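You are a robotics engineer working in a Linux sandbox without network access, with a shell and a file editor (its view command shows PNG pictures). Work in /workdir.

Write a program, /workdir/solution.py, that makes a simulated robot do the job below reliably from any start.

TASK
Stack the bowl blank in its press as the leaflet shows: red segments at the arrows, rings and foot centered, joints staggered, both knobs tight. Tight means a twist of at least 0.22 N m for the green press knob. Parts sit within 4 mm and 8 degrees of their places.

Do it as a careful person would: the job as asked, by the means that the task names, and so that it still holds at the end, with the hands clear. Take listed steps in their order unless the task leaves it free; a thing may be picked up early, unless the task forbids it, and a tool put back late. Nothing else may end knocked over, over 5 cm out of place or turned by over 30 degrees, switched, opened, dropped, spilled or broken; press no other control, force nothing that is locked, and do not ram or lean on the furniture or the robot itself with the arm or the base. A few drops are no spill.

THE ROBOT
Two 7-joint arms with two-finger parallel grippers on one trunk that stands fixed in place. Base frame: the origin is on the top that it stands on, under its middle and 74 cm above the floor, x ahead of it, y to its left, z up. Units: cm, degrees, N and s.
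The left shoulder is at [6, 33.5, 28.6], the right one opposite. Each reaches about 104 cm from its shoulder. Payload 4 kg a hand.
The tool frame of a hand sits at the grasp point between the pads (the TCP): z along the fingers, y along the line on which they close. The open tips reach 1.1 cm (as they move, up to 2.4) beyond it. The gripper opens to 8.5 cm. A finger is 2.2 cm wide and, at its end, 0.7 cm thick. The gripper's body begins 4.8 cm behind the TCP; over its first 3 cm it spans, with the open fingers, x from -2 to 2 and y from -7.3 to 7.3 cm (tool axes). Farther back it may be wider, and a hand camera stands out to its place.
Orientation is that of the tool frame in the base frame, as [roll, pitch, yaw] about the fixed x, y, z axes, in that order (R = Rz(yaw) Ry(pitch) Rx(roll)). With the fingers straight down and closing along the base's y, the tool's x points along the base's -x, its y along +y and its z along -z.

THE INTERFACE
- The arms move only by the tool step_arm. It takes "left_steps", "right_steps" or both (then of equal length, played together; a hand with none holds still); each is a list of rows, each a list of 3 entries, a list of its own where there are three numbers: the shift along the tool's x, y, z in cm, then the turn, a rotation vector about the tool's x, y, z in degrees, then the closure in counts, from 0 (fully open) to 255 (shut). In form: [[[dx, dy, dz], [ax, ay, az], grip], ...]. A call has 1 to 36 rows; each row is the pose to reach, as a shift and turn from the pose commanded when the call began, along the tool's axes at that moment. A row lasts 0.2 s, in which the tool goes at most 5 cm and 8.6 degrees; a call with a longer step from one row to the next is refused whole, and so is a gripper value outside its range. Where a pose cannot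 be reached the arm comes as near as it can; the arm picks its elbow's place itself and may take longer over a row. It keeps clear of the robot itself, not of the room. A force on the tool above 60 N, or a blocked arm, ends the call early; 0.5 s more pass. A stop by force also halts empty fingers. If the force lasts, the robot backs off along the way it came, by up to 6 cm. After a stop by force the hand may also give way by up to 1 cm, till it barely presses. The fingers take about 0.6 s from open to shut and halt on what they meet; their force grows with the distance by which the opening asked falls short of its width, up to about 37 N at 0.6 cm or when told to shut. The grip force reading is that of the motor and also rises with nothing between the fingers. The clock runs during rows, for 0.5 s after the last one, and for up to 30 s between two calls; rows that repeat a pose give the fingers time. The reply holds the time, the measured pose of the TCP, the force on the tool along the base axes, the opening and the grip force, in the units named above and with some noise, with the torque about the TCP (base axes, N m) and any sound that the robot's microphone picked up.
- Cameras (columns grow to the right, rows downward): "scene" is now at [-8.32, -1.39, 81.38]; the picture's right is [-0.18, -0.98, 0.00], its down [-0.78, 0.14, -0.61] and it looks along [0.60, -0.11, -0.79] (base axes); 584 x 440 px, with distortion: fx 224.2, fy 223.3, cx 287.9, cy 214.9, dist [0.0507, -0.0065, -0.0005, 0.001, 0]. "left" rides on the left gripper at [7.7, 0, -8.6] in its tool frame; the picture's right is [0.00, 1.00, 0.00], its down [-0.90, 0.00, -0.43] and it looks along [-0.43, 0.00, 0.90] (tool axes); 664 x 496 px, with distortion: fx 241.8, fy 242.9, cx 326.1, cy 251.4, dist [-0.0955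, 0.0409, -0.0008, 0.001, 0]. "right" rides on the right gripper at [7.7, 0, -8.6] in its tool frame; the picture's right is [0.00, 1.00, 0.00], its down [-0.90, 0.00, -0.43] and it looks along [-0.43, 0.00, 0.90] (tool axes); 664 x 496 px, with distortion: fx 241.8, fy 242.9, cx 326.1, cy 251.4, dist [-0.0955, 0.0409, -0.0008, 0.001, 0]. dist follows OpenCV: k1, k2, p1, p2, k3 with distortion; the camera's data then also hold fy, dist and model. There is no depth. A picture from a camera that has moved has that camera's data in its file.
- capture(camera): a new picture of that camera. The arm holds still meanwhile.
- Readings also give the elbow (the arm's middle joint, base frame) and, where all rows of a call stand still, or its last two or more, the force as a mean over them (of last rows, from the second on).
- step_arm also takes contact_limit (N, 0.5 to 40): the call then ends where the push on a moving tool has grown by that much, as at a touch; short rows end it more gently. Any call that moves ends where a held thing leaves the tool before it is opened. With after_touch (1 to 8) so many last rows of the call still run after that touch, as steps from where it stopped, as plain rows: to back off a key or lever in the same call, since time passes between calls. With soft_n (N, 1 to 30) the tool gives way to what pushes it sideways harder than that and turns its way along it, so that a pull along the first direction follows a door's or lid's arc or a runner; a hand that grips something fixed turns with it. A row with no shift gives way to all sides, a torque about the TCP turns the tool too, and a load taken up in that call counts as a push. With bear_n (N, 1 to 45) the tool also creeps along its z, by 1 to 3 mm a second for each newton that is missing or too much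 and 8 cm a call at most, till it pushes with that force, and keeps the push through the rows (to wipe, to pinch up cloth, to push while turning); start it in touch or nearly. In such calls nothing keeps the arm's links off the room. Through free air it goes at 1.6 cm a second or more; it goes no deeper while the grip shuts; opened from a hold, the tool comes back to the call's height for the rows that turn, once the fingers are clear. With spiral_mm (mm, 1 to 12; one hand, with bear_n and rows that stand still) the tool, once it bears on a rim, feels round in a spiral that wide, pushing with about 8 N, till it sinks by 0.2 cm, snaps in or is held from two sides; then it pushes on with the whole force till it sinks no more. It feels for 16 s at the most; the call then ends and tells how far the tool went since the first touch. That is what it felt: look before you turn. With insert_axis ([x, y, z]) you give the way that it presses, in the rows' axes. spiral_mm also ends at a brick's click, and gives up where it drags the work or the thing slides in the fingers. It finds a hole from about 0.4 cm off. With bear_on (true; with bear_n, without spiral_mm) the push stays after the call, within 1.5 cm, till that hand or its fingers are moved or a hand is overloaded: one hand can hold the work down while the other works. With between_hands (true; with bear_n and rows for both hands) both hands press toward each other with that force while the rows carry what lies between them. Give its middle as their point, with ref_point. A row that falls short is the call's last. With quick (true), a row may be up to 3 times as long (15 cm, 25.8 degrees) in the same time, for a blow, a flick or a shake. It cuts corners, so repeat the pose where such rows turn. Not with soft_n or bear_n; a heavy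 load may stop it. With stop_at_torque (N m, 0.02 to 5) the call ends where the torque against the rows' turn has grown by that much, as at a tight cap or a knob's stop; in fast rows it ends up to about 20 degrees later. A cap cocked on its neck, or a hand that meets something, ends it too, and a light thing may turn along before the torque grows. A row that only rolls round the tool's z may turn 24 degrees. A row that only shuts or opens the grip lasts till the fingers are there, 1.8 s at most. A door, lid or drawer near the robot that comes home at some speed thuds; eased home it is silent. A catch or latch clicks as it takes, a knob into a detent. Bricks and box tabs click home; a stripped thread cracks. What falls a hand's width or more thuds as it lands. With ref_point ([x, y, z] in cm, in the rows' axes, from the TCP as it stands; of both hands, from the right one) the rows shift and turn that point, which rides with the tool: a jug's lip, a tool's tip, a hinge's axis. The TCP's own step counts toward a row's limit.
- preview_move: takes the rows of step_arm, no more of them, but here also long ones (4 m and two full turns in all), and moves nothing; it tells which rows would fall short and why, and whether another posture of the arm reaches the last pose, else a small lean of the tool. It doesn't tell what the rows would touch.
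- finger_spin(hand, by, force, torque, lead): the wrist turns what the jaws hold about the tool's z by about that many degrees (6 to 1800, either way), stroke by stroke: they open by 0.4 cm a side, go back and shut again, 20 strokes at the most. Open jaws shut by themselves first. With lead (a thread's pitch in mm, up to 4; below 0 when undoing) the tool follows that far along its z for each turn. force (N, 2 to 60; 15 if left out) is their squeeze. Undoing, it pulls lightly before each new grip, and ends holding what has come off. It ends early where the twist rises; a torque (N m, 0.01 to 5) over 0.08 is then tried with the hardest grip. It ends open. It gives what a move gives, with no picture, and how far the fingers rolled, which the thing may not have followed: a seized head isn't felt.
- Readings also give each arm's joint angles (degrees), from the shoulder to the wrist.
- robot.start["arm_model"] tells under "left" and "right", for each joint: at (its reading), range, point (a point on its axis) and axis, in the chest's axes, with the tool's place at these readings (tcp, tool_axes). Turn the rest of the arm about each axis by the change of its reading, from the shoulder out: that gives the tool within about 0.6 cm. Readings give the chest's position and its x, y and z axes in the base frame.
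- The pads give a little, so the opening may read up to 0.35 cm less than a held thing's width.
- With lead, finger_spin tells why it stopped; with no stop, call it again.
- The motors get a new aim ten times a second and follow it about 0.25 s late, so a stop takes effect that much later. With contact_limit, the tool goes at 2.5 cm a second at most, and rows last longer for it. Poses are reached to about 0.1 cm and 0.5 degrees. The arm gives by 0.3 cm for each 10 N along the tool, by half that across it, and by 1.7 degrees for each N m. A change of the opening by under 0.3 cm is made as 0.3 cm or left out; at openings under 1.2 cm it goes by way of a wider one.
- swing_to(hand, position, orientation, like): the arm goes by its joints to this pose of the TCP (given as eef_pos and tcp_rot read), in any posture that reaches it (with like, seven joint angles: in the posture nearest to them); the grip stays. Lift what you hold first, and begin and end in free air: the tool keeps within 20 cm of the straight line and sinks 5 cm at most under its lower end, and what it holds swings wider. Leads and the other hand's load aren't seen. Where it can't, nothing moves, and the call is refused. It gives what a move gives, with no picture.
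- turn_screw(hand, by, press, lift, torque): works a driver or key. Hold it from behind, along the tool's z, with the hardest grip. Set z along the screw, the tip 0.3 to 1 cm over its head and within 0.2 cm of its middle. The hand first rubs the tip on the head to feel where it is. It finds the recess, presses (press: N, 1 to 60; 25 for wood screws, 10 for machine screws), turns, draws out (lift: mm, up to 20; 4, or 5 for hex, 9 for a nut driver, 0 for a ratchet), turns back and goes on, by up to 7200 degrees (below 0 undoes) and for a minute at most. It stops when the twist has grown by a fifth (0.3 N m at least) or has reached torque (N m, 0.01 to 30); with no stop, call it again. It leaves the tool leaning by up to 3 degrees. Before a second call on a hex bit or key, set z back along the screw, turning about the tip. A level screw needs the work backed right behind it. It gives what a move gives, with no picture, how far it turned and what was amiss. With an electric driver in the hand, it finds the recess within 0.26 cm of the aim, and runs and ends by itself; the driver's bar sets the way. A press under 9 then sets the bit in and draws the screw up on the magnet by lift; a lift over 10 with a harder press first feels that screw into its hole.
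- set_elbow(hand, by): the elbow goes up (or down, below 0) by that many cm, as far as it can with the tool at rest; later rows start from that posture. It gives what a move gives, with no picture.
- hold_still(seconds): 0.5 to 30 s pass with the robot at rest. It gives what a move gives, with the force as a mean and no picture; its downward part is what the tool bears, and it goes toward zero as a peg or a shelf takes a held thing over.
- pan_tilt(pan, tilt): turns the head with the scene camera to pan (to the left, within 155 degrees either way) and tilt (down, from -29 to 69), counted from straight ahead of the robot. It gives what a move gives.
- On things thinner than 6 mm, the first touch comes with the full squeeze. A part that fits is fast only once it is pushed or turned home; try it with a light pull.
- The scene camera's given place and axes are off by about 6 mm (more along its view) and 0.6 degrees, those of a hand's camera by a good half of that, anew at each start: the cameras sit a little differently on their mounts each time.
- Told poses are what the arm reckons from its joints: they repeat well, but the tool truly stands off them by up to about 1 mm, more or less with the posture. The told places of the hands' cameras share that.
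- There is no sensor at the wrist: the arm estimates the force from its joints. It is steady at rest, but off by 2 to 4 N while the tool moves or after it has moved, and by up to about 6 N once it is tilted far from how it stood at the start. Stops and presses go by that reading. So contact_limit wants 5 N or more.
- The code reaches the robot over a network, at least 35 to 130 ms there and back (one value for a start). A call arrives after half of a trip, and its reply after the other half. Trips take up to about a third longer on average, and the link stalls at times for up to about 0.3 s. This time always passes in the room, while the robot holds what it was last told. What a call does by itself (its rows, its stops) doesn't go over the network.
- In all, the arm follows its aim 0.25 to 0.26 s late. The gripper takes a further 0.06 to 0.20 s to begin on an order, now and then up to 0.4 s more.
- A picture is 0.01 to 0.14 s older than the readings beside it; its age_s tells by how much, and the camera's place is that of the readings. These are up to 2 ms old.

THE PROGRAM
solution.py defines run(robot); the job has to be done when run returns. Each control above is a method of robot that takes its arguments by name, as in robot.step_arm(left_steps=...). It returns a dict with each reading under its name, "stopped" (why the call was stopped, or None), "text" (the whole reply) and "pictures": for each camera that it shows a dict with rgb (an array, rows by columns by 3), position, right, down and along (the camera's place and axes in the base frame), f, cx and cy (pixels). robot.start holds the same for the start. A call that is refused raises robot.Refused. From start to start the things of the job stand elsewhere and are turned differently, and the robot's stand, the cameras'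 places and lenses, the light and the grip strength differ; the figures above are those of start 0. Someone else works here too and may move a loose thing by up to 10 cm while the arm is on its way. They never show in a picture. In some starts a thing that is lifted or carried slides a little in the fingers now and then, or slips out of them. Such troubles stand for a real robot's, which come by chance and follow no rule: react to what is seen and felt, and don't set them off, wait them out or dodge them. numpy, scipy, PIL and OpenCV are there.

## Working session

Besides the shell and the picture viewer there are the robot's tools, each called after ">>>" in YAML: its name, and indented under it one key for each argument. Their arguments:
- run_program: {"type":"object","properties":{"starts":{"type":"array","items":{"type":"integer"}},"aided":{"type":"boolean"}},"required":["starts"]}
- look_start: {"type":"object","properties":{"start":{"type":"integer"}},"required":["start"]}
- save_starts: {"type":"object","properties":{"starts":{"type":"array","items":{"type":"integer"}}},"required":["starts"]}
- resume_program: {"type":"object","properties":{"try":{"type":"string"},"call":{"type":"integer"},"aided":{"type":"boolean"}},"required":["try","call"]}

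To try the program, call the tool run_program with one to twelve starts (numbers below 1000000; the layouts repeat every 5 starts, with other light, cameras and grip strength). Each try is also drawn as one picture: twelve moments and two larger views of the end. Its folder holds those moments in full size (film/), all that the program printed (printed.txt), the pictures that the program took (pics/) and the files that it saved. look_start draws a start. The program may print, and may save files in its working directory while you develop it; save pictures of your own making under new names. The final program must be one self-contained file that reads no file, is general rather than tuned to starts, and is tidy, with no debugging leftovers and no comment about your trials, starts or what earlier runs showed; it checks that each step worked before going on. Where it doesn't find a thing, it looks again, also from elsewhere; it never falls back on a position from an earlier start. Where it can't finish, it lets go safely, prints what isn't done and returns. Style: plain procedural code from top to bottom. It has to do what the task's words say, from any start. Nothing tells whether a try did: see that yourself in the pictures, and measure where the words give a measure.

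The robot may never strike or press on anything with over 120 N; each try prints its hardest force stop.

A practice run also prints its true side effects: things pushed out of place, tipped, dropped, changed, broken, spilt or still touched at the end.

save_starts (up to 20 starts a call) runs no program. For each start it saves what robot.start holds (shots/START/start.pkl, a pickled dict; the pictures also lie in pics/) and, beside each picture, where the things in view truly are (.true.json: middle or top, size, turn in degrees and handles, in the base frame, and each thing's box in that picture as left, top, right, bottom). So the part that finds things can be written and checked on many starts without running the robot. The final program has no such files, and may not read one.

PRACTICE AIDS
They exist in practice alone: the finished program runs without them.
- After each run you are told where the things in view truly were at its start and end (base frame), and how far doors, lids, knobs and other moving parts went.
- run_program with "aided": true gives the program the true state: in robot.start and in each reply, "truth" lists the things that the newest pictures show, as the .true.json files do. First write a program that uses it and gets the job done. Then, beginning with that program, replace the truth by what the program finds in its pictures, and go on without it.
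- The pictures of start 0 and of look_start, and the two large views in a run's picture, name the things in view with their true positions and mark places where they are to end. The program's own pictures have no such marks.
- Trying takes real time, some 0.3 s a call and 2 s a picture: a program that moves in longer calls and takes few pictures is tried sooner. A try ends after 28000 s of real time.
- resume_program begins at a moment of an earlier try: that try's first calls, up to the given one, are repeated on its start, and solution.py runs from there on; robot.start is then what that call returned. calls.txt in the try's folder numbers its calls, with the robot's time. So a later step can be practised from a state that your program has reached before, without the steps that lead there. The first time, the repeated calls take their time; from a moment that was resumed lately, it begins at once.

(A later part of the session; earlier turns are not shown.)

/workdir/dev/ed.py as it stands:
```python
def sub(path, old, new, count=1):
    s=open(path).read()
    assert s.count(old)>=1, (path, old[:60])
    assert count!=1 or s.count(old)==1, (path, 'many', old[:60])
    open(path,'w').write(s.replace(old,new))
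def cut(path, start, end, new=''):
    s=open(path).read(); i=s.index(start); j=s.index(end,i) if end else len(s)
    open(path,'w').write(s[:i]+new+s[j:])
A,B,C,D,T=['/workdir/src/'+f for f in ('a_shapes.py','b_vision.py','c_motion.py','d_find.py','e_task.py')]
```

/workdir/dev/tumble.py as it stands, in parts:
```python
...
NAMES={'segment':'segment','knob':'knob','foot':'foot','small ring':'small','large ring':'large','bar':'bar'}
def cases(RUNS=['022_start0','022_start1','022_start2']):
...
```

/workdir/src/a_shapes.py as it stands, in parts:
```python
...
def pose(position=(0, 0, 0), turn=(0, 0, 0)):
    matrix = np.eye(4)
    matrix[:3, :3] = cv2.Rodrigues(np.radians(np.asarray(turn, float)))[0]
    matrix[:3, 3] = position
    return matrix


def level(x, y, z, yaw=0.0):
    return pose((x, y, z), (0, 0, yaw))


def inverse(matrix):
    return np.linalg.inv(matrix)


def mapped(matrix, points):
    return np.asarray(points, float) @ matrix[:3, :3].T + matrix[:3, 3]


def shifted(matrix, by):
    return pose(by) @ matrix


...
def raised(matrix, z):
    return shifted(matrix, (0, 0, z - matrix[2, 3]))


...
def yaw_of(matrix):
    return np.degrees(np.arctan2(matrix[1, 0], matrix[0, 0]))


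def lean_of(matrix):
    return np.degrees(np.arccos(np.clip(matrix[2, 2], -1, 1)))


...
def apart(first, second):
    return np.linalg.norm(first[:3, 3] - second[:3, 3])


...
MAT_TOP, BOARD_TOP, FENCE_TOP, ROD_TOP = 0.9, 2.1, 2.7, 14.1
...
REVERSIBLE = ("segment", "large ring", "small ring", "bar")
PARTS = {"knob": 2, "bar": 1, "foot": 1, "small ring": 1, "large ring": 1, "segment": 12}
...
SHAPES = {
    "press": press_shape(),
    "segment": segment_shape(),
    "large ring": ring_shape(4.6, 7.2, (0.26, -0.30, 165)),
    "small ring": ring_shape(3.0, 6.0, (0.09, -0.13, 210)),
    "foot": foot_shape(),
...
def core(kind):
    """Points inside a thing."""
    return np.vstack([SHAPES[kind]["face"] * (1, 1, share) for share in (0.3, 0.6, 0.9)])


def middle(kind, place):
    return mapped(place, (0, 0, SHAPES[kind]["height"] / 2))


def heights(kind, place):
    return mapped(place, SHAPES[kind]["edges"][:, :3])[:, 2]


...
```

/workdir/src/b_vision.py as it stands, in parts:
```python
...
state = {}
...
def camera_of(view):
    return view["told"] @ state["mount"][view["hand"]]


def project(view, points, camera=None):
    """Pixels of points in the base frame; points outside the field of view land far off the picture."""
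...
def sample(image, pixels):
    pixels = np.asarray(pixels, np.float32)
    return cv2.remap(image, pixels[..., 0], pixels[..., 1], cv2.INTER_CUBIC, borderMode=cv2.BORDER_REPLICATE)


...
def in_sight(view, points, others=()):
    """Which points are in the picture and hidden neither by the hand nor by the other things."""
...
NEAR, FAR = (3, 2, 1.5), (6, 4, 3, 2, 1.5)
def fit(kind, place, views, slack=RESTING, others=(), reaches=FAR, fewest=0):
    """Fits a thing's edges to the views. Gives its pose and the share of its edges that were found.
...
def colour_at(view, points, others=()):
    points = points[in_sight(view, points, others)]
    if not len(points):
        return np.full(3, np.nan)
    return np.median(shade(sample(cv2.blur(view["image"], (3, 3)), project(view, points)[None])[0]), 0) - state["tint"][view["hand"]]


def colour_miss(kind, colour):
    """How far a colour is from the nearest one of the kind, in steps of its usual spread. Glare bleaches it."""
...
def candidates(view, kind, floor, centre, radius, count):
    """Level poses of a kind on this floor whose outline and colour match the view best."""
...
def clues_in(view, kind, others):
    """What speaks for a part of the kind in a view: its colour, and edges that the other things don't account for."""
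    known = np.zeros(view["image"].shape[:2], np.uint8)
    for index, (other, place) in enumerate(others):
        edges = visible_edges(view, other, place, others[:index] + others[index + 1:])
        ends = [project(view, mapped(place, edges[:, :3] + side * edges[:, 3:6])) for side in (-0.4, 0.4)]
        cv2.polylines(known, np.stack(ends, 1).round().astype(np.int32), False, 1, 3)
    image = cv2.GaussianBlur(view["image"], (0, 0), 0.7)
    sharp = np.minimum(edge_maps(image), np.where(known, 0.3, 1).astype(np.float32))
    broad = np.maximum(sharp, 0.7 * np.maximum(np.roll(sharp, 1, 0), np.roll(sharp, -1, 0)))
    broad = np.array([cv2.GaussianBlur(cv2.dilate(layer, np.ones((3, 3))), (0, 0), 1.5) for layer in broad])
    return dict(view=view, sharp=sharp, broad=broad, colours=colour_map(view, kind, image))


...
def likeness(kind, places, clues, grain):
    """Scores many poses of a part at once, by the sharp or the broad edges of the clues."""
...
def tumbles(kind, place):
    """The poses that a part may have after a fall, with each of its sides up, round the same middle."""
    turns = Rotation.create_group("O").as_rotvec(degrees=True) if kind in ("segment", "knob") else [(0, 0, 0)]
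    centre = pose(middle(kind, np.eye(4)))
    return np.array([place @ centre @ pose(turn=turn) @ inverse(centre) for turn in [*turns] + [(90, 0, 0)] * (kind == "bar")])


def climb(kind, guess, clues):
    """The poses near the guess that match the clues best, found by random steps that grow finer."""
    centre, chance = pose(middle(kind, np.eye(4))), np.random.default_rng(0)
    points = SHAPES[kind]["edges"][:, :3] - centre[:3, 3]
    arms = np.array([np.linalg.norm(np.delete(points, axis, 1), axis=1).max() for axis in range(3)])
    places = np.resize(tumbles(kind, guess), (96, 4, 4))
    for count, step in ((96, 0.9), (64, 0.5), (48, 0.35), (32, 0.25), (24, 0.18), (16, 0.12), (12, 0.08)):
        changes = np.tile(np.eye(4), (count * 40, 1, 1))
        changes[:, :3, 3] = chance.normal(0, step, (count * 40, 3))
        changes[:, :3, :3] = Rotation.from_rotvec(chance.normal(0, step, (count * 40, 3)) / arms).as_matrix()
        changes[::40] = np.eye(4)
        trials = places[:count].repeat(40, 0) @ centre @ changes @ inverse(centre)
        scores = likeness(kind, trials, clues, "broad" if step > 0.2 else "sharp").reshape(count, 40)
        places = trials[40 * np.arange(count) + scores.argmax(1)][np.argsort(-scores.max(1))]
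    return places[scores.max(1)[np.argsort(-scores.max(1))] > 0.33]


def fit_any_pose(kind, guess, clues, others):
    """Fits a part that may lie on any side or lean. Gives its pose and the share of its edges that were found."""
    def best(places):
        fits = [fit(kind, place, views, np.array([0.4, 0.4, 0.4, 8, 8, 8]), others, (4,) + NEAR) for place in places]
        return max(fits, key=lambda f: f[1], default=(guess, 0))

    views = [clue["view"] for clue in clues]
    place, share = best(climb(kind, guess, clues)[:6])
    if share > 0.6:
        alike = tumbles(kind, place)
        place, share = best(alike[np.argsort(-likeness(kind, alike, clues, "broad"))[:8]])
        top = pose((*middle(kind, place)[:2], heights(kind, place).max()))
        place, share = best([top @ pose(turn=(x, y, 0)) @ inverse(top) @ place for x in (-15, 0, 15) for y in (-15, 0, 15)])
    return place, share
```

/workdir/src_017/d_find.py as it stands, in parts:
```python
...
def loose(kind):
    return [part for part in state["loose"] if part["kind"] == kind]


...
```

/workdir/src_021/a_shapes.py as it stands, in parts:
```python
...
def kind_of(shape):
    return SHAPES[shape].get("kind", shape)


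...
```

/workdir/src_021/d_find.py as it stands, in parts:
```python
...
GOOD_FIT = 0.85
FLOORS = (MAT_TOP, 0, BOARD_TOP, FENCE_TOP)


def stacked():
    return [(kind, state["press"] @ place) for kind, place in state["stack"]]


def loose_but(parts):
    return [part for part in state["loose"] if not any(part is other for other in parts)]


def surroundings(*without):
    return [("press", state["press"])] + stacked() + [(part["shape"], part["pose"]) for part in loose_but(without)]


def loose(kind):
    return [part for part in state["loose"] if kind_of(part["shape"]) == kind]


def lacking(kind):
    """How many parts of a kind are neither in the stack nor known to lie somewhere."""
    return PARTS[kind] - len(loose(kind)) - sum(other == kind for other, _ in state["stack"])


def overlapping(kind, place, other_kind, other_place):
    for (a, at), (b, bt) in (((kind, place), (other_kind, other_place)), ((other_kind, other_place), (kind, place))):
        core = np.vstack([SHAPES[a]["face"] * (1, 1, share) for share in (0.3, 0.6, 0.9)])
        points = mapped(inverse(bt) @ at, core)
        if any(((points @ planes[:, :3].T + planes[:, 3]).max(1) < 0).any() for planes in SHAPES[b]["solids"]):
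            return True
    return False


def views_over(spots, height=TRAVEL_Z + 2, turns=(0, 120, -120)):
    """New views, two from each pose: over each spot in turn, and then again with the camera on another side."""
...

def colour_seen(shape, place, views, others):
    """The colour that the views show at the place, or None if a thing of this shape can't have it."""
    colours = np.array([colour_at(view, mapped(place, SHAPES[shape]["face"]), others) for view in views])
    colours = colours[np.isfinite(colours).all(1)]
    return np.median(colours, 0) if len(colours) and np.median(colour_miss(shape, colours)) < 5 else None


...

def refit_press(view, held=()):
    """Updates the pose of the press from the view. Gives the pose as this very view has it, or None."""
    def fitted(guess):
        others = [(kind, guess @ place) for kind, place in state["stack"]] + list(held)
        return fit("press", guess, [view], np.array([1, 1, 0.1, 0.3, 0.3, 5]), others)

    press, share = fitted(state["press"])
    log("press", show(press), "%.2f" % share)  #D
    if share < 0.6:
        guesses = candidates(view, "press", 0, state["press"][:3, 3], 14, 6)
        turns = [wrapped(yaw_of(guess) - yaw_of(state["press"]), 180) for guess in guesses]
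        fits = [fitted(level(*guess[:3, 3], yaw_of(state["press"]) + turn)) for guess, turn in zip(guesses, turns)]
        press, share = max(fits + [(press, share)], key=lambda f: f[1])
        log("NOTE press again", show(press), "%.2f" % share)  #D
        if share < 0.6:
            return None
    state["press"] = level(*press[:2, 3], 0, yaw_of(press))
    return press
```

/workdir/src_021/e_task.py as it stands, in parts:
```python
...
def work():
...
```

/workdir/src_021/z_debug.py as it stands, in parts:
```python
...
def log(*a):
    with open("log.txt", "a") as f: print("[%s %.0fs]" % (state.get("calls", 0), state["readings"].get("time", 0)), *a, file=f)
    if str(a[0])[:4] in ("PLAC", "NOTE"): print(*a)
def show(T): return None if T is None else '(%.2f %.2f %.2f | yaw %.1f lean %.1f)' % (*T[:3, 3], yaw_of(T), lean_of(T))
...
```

```bash
cd /workdir/dev && cat > tumble3.py <<'E'
from tumble import *
def spot_in(view):
    camera = camera_of(view)
    return camera[:3, 3] + camera[:3, 2] * camera[2, 3] / max(-camera[2, 2], 0.5)
runs=sys.argv[1:]
for run,k,kind,new,ts,vs0 in cases(runs):
    vs=[use(v) for v in vs0]; t0=time.time()
    others=surroundings()
    clues=[clues_in(v,kind,others) for v in vs]
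    tried=[middle(*o) for o in others if o[0]==kind]; n=0; out=[]
    for v in vs:
        for g in candidates(v,kind,1.5,spot_in(v),30,2+2*PARTS[kind]):
            c=middle(kind,g)
            if any(np.linalg.norm((c-o)[:2])<2 for o in tried): continue
            cl=[x for x in clues if in_sight(x['view'],mapped(g,core(kind)),others).mean()>0.7]
            if len(cl)<4: continue
            tried.append(c); n+=1
            p,s=fit_any_pose(kind,g,cl,others)
            if s>0.72:
                c=middle(kind,p); d=min([np.linalg.norm(np.array(t['centre'])-c) for t in ts if NAMES[kind] in t['name']]+[99])
                busy=np.median([sample(x['sharp'].max(0),project(x['view'],mapped(p,core(kind)))[None]) for x in cl])
                lk=likeness(kind,p[None],cl,'sharp')[0]
                out.append('%s d%.1f s%.2f b%.2f l%.2f z%.1f'%('T' if d<0.7 else 'F (%.0f %.0f)'%tuple(c[:2]),d,s,busy,lk,heights(kind,p).min()))
    print(run[-1],k,kind,len(new),'tried',n,'%.0fs'%(time.time()-t0),' | '.join(out),flush=True)
E
(timeout 570 python3 tumble3.py 022_start0 > /tmp/t0.txt &  timeout 570 python3 tumble3.py 022_start2 > /tmp/t2.txt; wait); cat /tmp/t0.txt /tmp/t2.txt | cut -c1-420
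```

```text
0 0 segment 1 tried 45 87s F (19 9) d17.2 s0.79 b0.63 l0.49 z1.0 | F (27 19) d10.6 s0.76 b0.71 l0.41 z3.0 | F (33 -9) d11.0 s0.75 b0.41 l0.37 z-0.4 | F (37 -13) d7.7 s0.76 b0.52 l0.52 z-0.8 | F (19 10) d17.0 s0.80 b0.64 l0.44 z1.2 | F (30 -7) d10.5 s0.89 b0.35 l0.32 z-2.0 | F (38 29) d15.2 s0.81 b0.72 l0.54 z0.4 | T d0.2 s0.83 b0.30 l0.34 z0.0 | F (38 29) d15.5 s0.78 b0.69 l0.53 z0.5
0 1 segment 1 tried 27 61s T d0.2 s0.92 b0.26 l0.78 z1.0 | F (63 10) d19.8 s0.88 b0.25 l0.21 z-0.0 | F (26 20) d11.3 s0.74 b0.67 l0.46 z1.3 | F (52 14) d10.5 s0.81 b0.54 l0.39 z-1.1 | T d0.1 s0.93 b0.37 l0.31 z-0.0 | F (18 8) d18.2 s0.77 b0.61 l0.45 z1.6
0 2 segment 0 tried 34 63s T d0.1 s0.94 b0.26 l0.79 z0.9 | F (63 10) d20.2 s1.00 b0.28 l0.19 z-0.4 | F (24 22) d14.1 s0.74 b0.60 l0.38 z-2.1 | F (19 10) d16.7 s0.77 b0.62 l0.40 z1.5 | F (27 18) d9.4 s0.76 b0.67 l0.41 z-1.6 | F (19 10) d17.0 s0.77 b0.63 l0.47 z1.0 | T d0.1 s0.86 b0.37 l0.28 z-0.1 | F (38 29) d15.2 s0.80 b0.71 l0.45 z0.9
0 3 segment 1 tried 39 72s T d0.2 s0.91 b0.41 l0.78 z0.8 | T d0.0 s0.94 b0.24 l0.70 z-0.1 | F (27 19) d10.0 s0.73 b0.68 l0.44 z3.0 | F (20 10) d16.4 s0.81 b0.63 l0.50 z1.7 | F (21 11) d14.7 s0.75 b0.40 l0.48 z0.1 | F (60 13) d18.3 s0.78 b0.30 l0.32 z-0.8 | F (38 29) d7.6 s0.75 b0.66 l0.48 z0.8 | F (19 10) d16.7 s0.77 b0.64 l0.45 z1.0 | T d0.2 s0.92 b0.37 l0.31 z-0.3
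0 4 segment 1 tried 36 89s T d0.1 s0.95 b0.27 l0.79 z0.9 | T d0.1 s0.89 b0.31 l0.66 z-0.0 | F (63 9) d19.7 s0.79 b0.24 l0.18 z0.1 | F (19 10) d16.5 s0.74 b0.59 l0.42 z1.3 | F (53 13) d11.6 s0.77 b0.46 l0.31 z-1.3 | F (38 29) d7.7 s0.72 b0.69 l0.55 z0.9 | F (38 29) d7.8 s0.73 b0.69 l0.49 z0.1 | T d0.4 s0.75 b0.32 l0.31 z-0.5 | F (61 16) d20.0 s0.81 b0.30 l0.23 z-1.4
0 5 segment 1 tried 30 72s T d0.1 s0.96 b0.25 l0.80 z0.9 | F (62 9) d19.1 s0.86 b0.30 l0.25 z0.4 | F (52 14) d10.3 s0.73 b0.49 l0.34 z-1.0 | T d0.2 s0.92 b0.33 l0.67 z-0.2 | F (26 19) d10.5 s0.80 b0.64 l0.46 z2.8 | F (18 9) d18.6 s0.76 b0.61 l0.49 z0.7 | F (18 9) d18.2 s0.72 b0.62 l0.33 z1.5 | T d0.3 s0.92 b0.31 l0.29 z-0.2 | F (20 13) d15.0 s0.72 b0.26 l0.49 z0.2 | F (19 10) d16.5 s0.77 b0.63 l0.47 z1.3
0 6 segment 1 tried 28 57s T d0.1 s0.92 b0.26 l0.75 z0.9 | T d0.2 s0.98 b0.16 l0.83 z1.0 | T d0.2 s0.92 b0.33 l0.62 z2.2 | T d0.1 s0.90 b0.33 l0.68 z0.0 | F (20 10) d16.0 s0.73 b0.56 l0.47 z-0.0 | F (18 10) d17.7 s0.75 b0.65 l0.47 z0.1
2 0 segment 1 tried 17 35s T d0.2 s0.99 b0.35 l0.63 z1.0 | F (18 8) d21.1 s0.78 b0.21 l0.45 z0.9 | F (18 8) d20.9 s0.72 b0.22 l0.45 z-0.3 | F (14 5) d23.3 s0.81 b0.64 l0.41 z0.8
2 1 segment 1 tried 24 52s T d0.2 s0.98 b0.36 l0.66 z1.0 | F (23 14) d19.9 s0.72 b0.66 l0.45 z2.4 | F (15 6) d23.1 s0.77 b0.56 l0.43 z-0.0 | F (15 6) d22.5 s0.73 b0.63 l0.38 z0.4 | F (24 13) d19.0 s0.81 b0.54 l0.59 z-1.2 | F (35 24) d19.6 s0.75 b0.65 l0.54 z0.9
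2 2 segment 1 tried 27 49s T d0.2 s0.98 b0.44 l0.63 z1.0 | F (71 14) d26.7 s0.74 b0.33 l0.29 z-0.5 | F (35 24) d19.4 s0.84 b0.71 l0.41 z1.2 | F (35 25) d19.7 s0.81 b0.71 l0.49 z1.1 | F (17 8) d21.4 s0.74 b0.32 l0.44 z0.9
2 3 segment 1 tried 27 52s T d0.1 s0.91 b0.17 l0.75 z1.0 | T d0.5 s0.78 b0.42 l0.48 z0.9 | T d0.2 s1.00 b0.27 l0.31 z1.1 | F (34 24) d19.5 s0.79 b0.74 l0.50 z0.9 | F (14 5) d23.3 s0.80 b0.62 l0.40 z0.5 | F (16 5) d21.7 s0.79 b0.65 l0.35 z1.2 | F (18 7) d20.7 s0.76 b0.19 l0.54 z0.7 | F (35 24) d19.2 s0.72 b0.69 l0.39 z1.2 | F (24 13) d18.6 s0.75 b0.59 l0.65 z-0.6 | F (16 5) d22.0 s0.78 b0.49 l0.44 z0.7
2 4 segment 2 tried 30 58s T d0.3 s0.94 b0.20 l0.82 z0.7 | T d0.1 s0.94 b0.29 l0.63 z0.1 | T d0.1 s0.87 b0.34 l0.52 z0.9 | T d0.1 s0.88 b0.34 l0.52 z0.9 | F (23 15) d20.7 s0.75 b0.67 l0.46 z1.5 | F (15 5) d22.5 s0.82 b0.64 l0.47 z1.5 | F (24 14) d19.3 s0.72 b0.52 l0.42 z-1.2 | F (13 6) d24.6 s0.84 b0.65 l0.44 z-0.8 | F (17 8) d21.5 s0.73 b0.19 l0.48 z0.4 | F (22 17) d22.6 s0.76 b0.63 l0.39 z0.1 | F (15 6) d23.2 s0.81
2 5 segment 1 tried 14 34s T d0.2 s0.91 b0.18 l0.80 z0.9 | T d0.1 s0.89 b0.28 l0.65 z0.0 | T d0.2 s0.96 b0.21 l0.76 z0.8 | T d0.2 s0.92 b0.36 l0.54 z0.9 | F (15 5) d22.6 s0.73 b0.56 l0.42 z0.9 | F (14 4) d23.5 s0.77 b0.58 l0.39 z1.3 | F (14 5) d23.6 s0.80 b0.63 l0.38 z0.2
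2 6 segment 1 tried 28 76s T d0.1 s0.98 b0.24 l0.79 z0.9 | T d0.1 s0.96 b0.29 l0.67 z0.0 | T d0.1 s0.93 b0.17 l0.75 z0.9 | T d0.2 s0.90 b0.33 l0.63 z0.9 | F (16 5) d22.0 s0.90 b0.58 l0.35 z1.4 | F (22 14) d17.8 s0.73 b0.66 l0.27 z-0.0 | F (35 24) d4.2 s0.80 b0.73 l0.53 z1.0
2 7 segment 2 tried 20 61s T d0.2 s0.89 b0.22 l0.78 z0.9 | T d0.2 s0.97 b0.20 l0.77 z2.1 | T d0.2 s0.95 b0.18 l0.83 z0.9 | T d0.1 s0.97 b0.34 l0.57 z0.1 | F (17 8) d21.4 s0.75 b0.22 l0.56 z0.3 | F (17 8) d21.7 s0.74 b0.18 l0.51 z0.4
2 8 segment 1 tried 31 66s T d0.2 s0.95 b0.23 l0.77 z0.8 | T d0.2 s0.96 b0.20 l0.76 z2.0 | T d0.3 s0.97 b0.16 l0.77 z0.8 | F (23 15) d16.9 s0.83 b0.59 l0.40 z3.0 | F (39 29) d7.0 s0.72 b0.11 l0.49 z0.6 | F (35 25) d4.1 s0.81 b0.70 l0.53 z0.9 | F (16 5) d22.0 s0.84 b0.61 l0.46 z1.4 | F (35 24) d4.1 s0.81 b0.70 l0.52 z1.2 | F (33 23) d5.1 s0.77 b0.40 l0.46 z0.9
2 9 knob 0 tried 1 7s F (30 -7) d99.0 s0.94 b0.52 l0.54 z0.3
2 10 knob 0 tried 2 7s F (30 -7) d99.0 s0.89 b0.57 l0.50 z0.1
2 11 foot 1 tried 7 9s T d0.1 s0.95 b0.27 l0.65 z2.2
2 12 small ring 1 tried 7 10s T d0.1 s0.94 b0.41 l0.76 z1.0
2 13 large ring 1 tried 2 9s T d0.1 s0.97 b0.40 l0.72 z2.2 | T d0.1 s0.95 b0.41 l0.71 z2.2
2 14 bar 0 tried 9 18s F (64 18) d99.0 s1.00 b0.17 l0.84 z1.0 | F (64 18) d99.0 s1.00 b0.19 l0.78 z0.9 | F (64 18) d99.0 s1.00 b0.17 l0.84 z1.0 | F (65 17) d99.0 s0.83 b0.20 l0.65 z0.9
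```

```bash
cd /workdir && PYTHONPATH=dev python3 - <<'E'
from ed import *
# ---- vision
cut(B,'def fit_any_pose',None,'''def fit_any_pose(kind, guess, clues, others):
    """Fits a part that may lie on any side or lean. Gives its pose and the share of its edges that were found."""
    def best(places):
        fits = [fit(kind, place, views, np.array([0.4, 0.4, 0.4, 8, 8, 8]), others, (4,) + NEAR) for place in places]
        return max(fits, key=lambda f: f[1], default=(guess, 0))

    def patterned(place):
        pixels = [project(view, mapped(place, core(kind)))[None] for view in views]
        return kind != "knob" and np.median([sample(clue["busy"], at) for clue, at in zip(clues, pixels)]) > 0.5

    views = [clue["view"] for clue in clues]
    place, share = best([place for place in climb(kind, guess, clues)[:6] if not patterned(place)])
    if share > 0.6:
        alike = tumbles(kind, place)
        place, share = best(alike[np.argsort(-likeness(kind, alike, clues, "broad"))[:8]])
        top = pose((*middle(kind, place)[:2], heights(kind, place).max()))
        place, share = best([top @ pose(turn=(x, y, 0)) @ inverse(top) @ place for x in (-15, 0, 15) for y in (-15, 0, 15)])
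    return place, 0 if patterned(place) or heights(kind, place).min() < -0.4 else share
''')
sub(B,'broad=broad, colours=','broad=broad, busy=sharp.max(0), colours=')
sub(B,'''    return places[scores.max(1)[np.argsort(-scores.max(1))] > 0.33]''','''    return places[:(scores.max(1) > 0.33).sum()]''')

# ---- finding
sub(D,'FLOORS = (MAT_TOP, 0, BOARD_TOP, FENCE_TOP)\n','')
sub(D,'[(part["shape"], part["pose"]) for part in loose_but(without)]','[(part["kind"], part["pose"]) for part in loose_but(without)]')
sub(D,'if kind_of(part["shape"]) == kind]','if part["kind"] == kind]')
sub(D,'''        core = np.vstack([SHAPES[a]["face"] * (1, 1, share) for share in (0.3, 0.6, 0.9)])
        points = mapped(inverse(bt) @ at, core)
''','''        points = mapped(inverse(bt) @ at, core(a))
''')
cut(D,'def colour_seen','def refit_press','''def colour_seen(kind, points, views, others):
    """The colour that the views show at the points, or None if a thing of this kind can't have it."""
    colours = np.array([colour_at(view, points, others) for view in views])
    colours = colours[np.isfinite(colours).all(1)]
    return np.median(colours, 0) if len(colours) and np.median(colour_miss(kind, colours)) < 5 else None


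def on_mat(kind, place):
    """The pose set level onto the mat, if it is nearly there; else None."""
    if kind in REVERSIBLE and lean_of(place) > 90:
        place = place @ pose((0, 0, SHAPES[kind]["height"]), (180, 0, 0))
    if lean_of(place) < 7 and abs(place[2, 3] - MAT_TOP) < 0.3:
        return level(*middle(kind, place)[:2], MAT_TOP, yaw_of(place))
    return None


def borne_out(kind, place, first, others):
    """The part that the first view shows on the mat at this place, if other recent views agree on it; else None."""
    outline = mapped(place, SHAPES[kind]["outline"][:, :3])
    views = [first] + [view for view in state["views"] if view is not first and in_sight(view, outline, others).mean() > 0.6]
    place, share = fit(kind, place, views, ON_FLOOR, others, NEAR)
    sight = camera_of(first)[:3, 3] - mapped(place, (0, 0, SHAPES[kind]["height"]))
    lower, higher = (shifted(place, sight * rise / sight[2]) for rise in (-MAT_TOP, MAT_TOP))
    if share < 0.9 and any(fit(kind, other, views, ON_FLOOR, others, NEAR)[1] > share + 0.08 for other in (lower, higher)):
        log("   other floor", kind, show(place), "%.2f" % share)  #D
        return None
    checks = [(view, *fit(kind, place, [view], np.array([0.2, 0.2, 0.1, 0.3, 0.3, 2]), others, NEAR)) for view in views]
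    agreeing = [(view, at) for view, at, share in checks if share > GOOD_FIT]
    views = [view for view, _ in agreeing]
    if not any(apart(camera_of(views[0]), camera_of(view)) > 4 for view in views):
        return None
    share = np.mean([share for *_, share in checks])
    colour = colour_seen(kind, mapped(place, SHAPES[kind]["face"]), views, others)
    place = on_mat(kind, min(agreeing, key=lambda pair: apart(camera_of(pair[0]), place))[1])
    log("   checks", kind, show(place), np.array([c[2] for c in checks]), colour)  #D
    if share < GOOD_FIT or colour is None or place is None:
        return None
    return dict(kind=kind, pose=place, share=share, colour=colour, astray=False)


def misses(part):
    """The poses in which a hand has failed to take a part where this one lies."""
    return [tool for place, tool in state["misses"] if apart(place, part["pose"]) < 1]


def discover(kind, views):
    """Adds the parts of a kind that stand on the mat in these views, until all are known."""
    def free(place):
        return not any(overlapping(kind, place, *thing) for thing in surroundings())

    fixed = [("press", state["press"])] + stacked()
    for view in views:
        if not lacking(kind):
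            return
        fits = [fit(kind, guess, [view], others=fixed, reaches=NEAR)
                for guess in candidates(view, kind, MAT_TOP, spot_in(view), 40, 2 + 2 * PARTS[kind]) if free(guess)]
        finds = [borne_out(kind, place, view, fixed) for place, share in fits if share > GOOD_FIT - 0.1]
        for part in sorted(filter(None, finds), key=lambda part: -part["share"]):
            if lacking(kind) and free(part["pose"]) and len(misses(part)) < 4:
                state["loose"].append(part)
                log("found", kind, show(part["pose"]), "%.2f" % part["share"], part["colour"])  #D
                if all(apart(part["pose"], spot) > 3 for _, spot in state["spots"]):
                    state["spots"].append((kind, part["pose"]))


def rummage(kind, views, spot, least):
    """Adds the parts of a kind that lie round the spot in any pose, as views from all sides show, until all are known."""
    def known(place):
        return any(np.linalg.norm(middle(kind, place) - middle(kind, at)) < 1 if other == kind
                   else overlapping(kind, place, other, at) for other, at in surroundings())

    clues, tried = [clues_in(view, kind, surroundings()) for view in views], []
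    guesses = [guess for view in views for guess in candidates(view, kind, BOARD_TOP - 0.6, spot, 28, 2 + 2 * PARTS[kind])]
    for guess in sorted(guesses, key=lambda guess: np.linalg.norm((guess[:3, 3] - spot)[:2])):
        if not lacking(kind) or any(apart(guess, other) < 1.5 for other in tried):
            continue
        tried.append(guess)
        inner = mapped(guess, core(kind))
        useful = [clue for clue in clues if in_sight(clue["view"], inner, surroundings()).mean() > 0.6]
        if len(useful) < 3 or known(raised(guess, MAT_TOP)) and known(raised(guess, BOARD_TOP)) and kind == "segment":
            continue
        place, share = fit_any_pose(kind, guess, useful, surroundings())
        if share > 0.7: log("   any pose", kind, show(place), middle(kind, place), "%.2f" % share, len(useful), known(place))  #D
        if share > least and not known(place):
            colour = colour_seen(kind, mapped(place, core(kind)), views, surroundings())
            upright = on_mat(kind, place)
            part = dict(kind=kind, pose=place if upright is None else upright, colour=colour, astray=upright is None)
            if colour is not None and len(misses(part)) < 4:
                state["loose"].append(part)
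                log("NOTE rummaged", kind, show(part["pose"]), middle(kind, place), "%.2f" % share, part["astray"])  #D


def spots_for(kind):
    """Where a part of the kind may be: where one was last seen, near others, and at the places of the work."""
    places = state["last seen"].get(kind, []) + [part["pose"] for part in loose(kind)] + [state["press"]]
    spots = []
    for place in places + [spot for _, spot in state["spots"]]:
        if all(np.linalg.norm((place[:3, 3] - other)[:2]) > 14 for other in spots):
            spots.append(place[:3, 3])
    return spots


def survey(kind):
    """Looks for parts of a kind until all are known: in the latest views, from over each spot, and from all round it."""
    discover(kind, state["views"][::-1])
    tour = views_over(spots_for(kind), turns=(0,))
    while lacking(kind) and (views := next(tour, None)):
        discover(kind, views)
    for least in (GOOD_FIT, GOOD_FIT - 0.06):
        for spot in spots_for(kind):
            if not lacking(kind):
                return
            views = sum(views_over([spot]), [])
            discover(kind, views)
            if lacking(kind):
                rummage(kind, views, spot, least)
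    if lacking(kind):
        raise RuntimeError(f"a {kind} was not found")


''')
E
grep -n "RESTING" src/*.py
```

```text
src/b_vision.py:121:RESTING = np.array([2, 2, 0.1, 0.3, 0.3, 20])
src/b_vision.py:125:def fit(kind, place, views, slack=RESTING, others=(), reaches=FAR, fewest=0):
src/e_task.py:111:    place, share = fit(shape, part["pose"], [view], RESTING, others)
src/e_task.py:115:        place, share = max((place, share), best_fit(shape, part["pose"], guesses, view, RESTING, others), key=lambda f: f[1])
```

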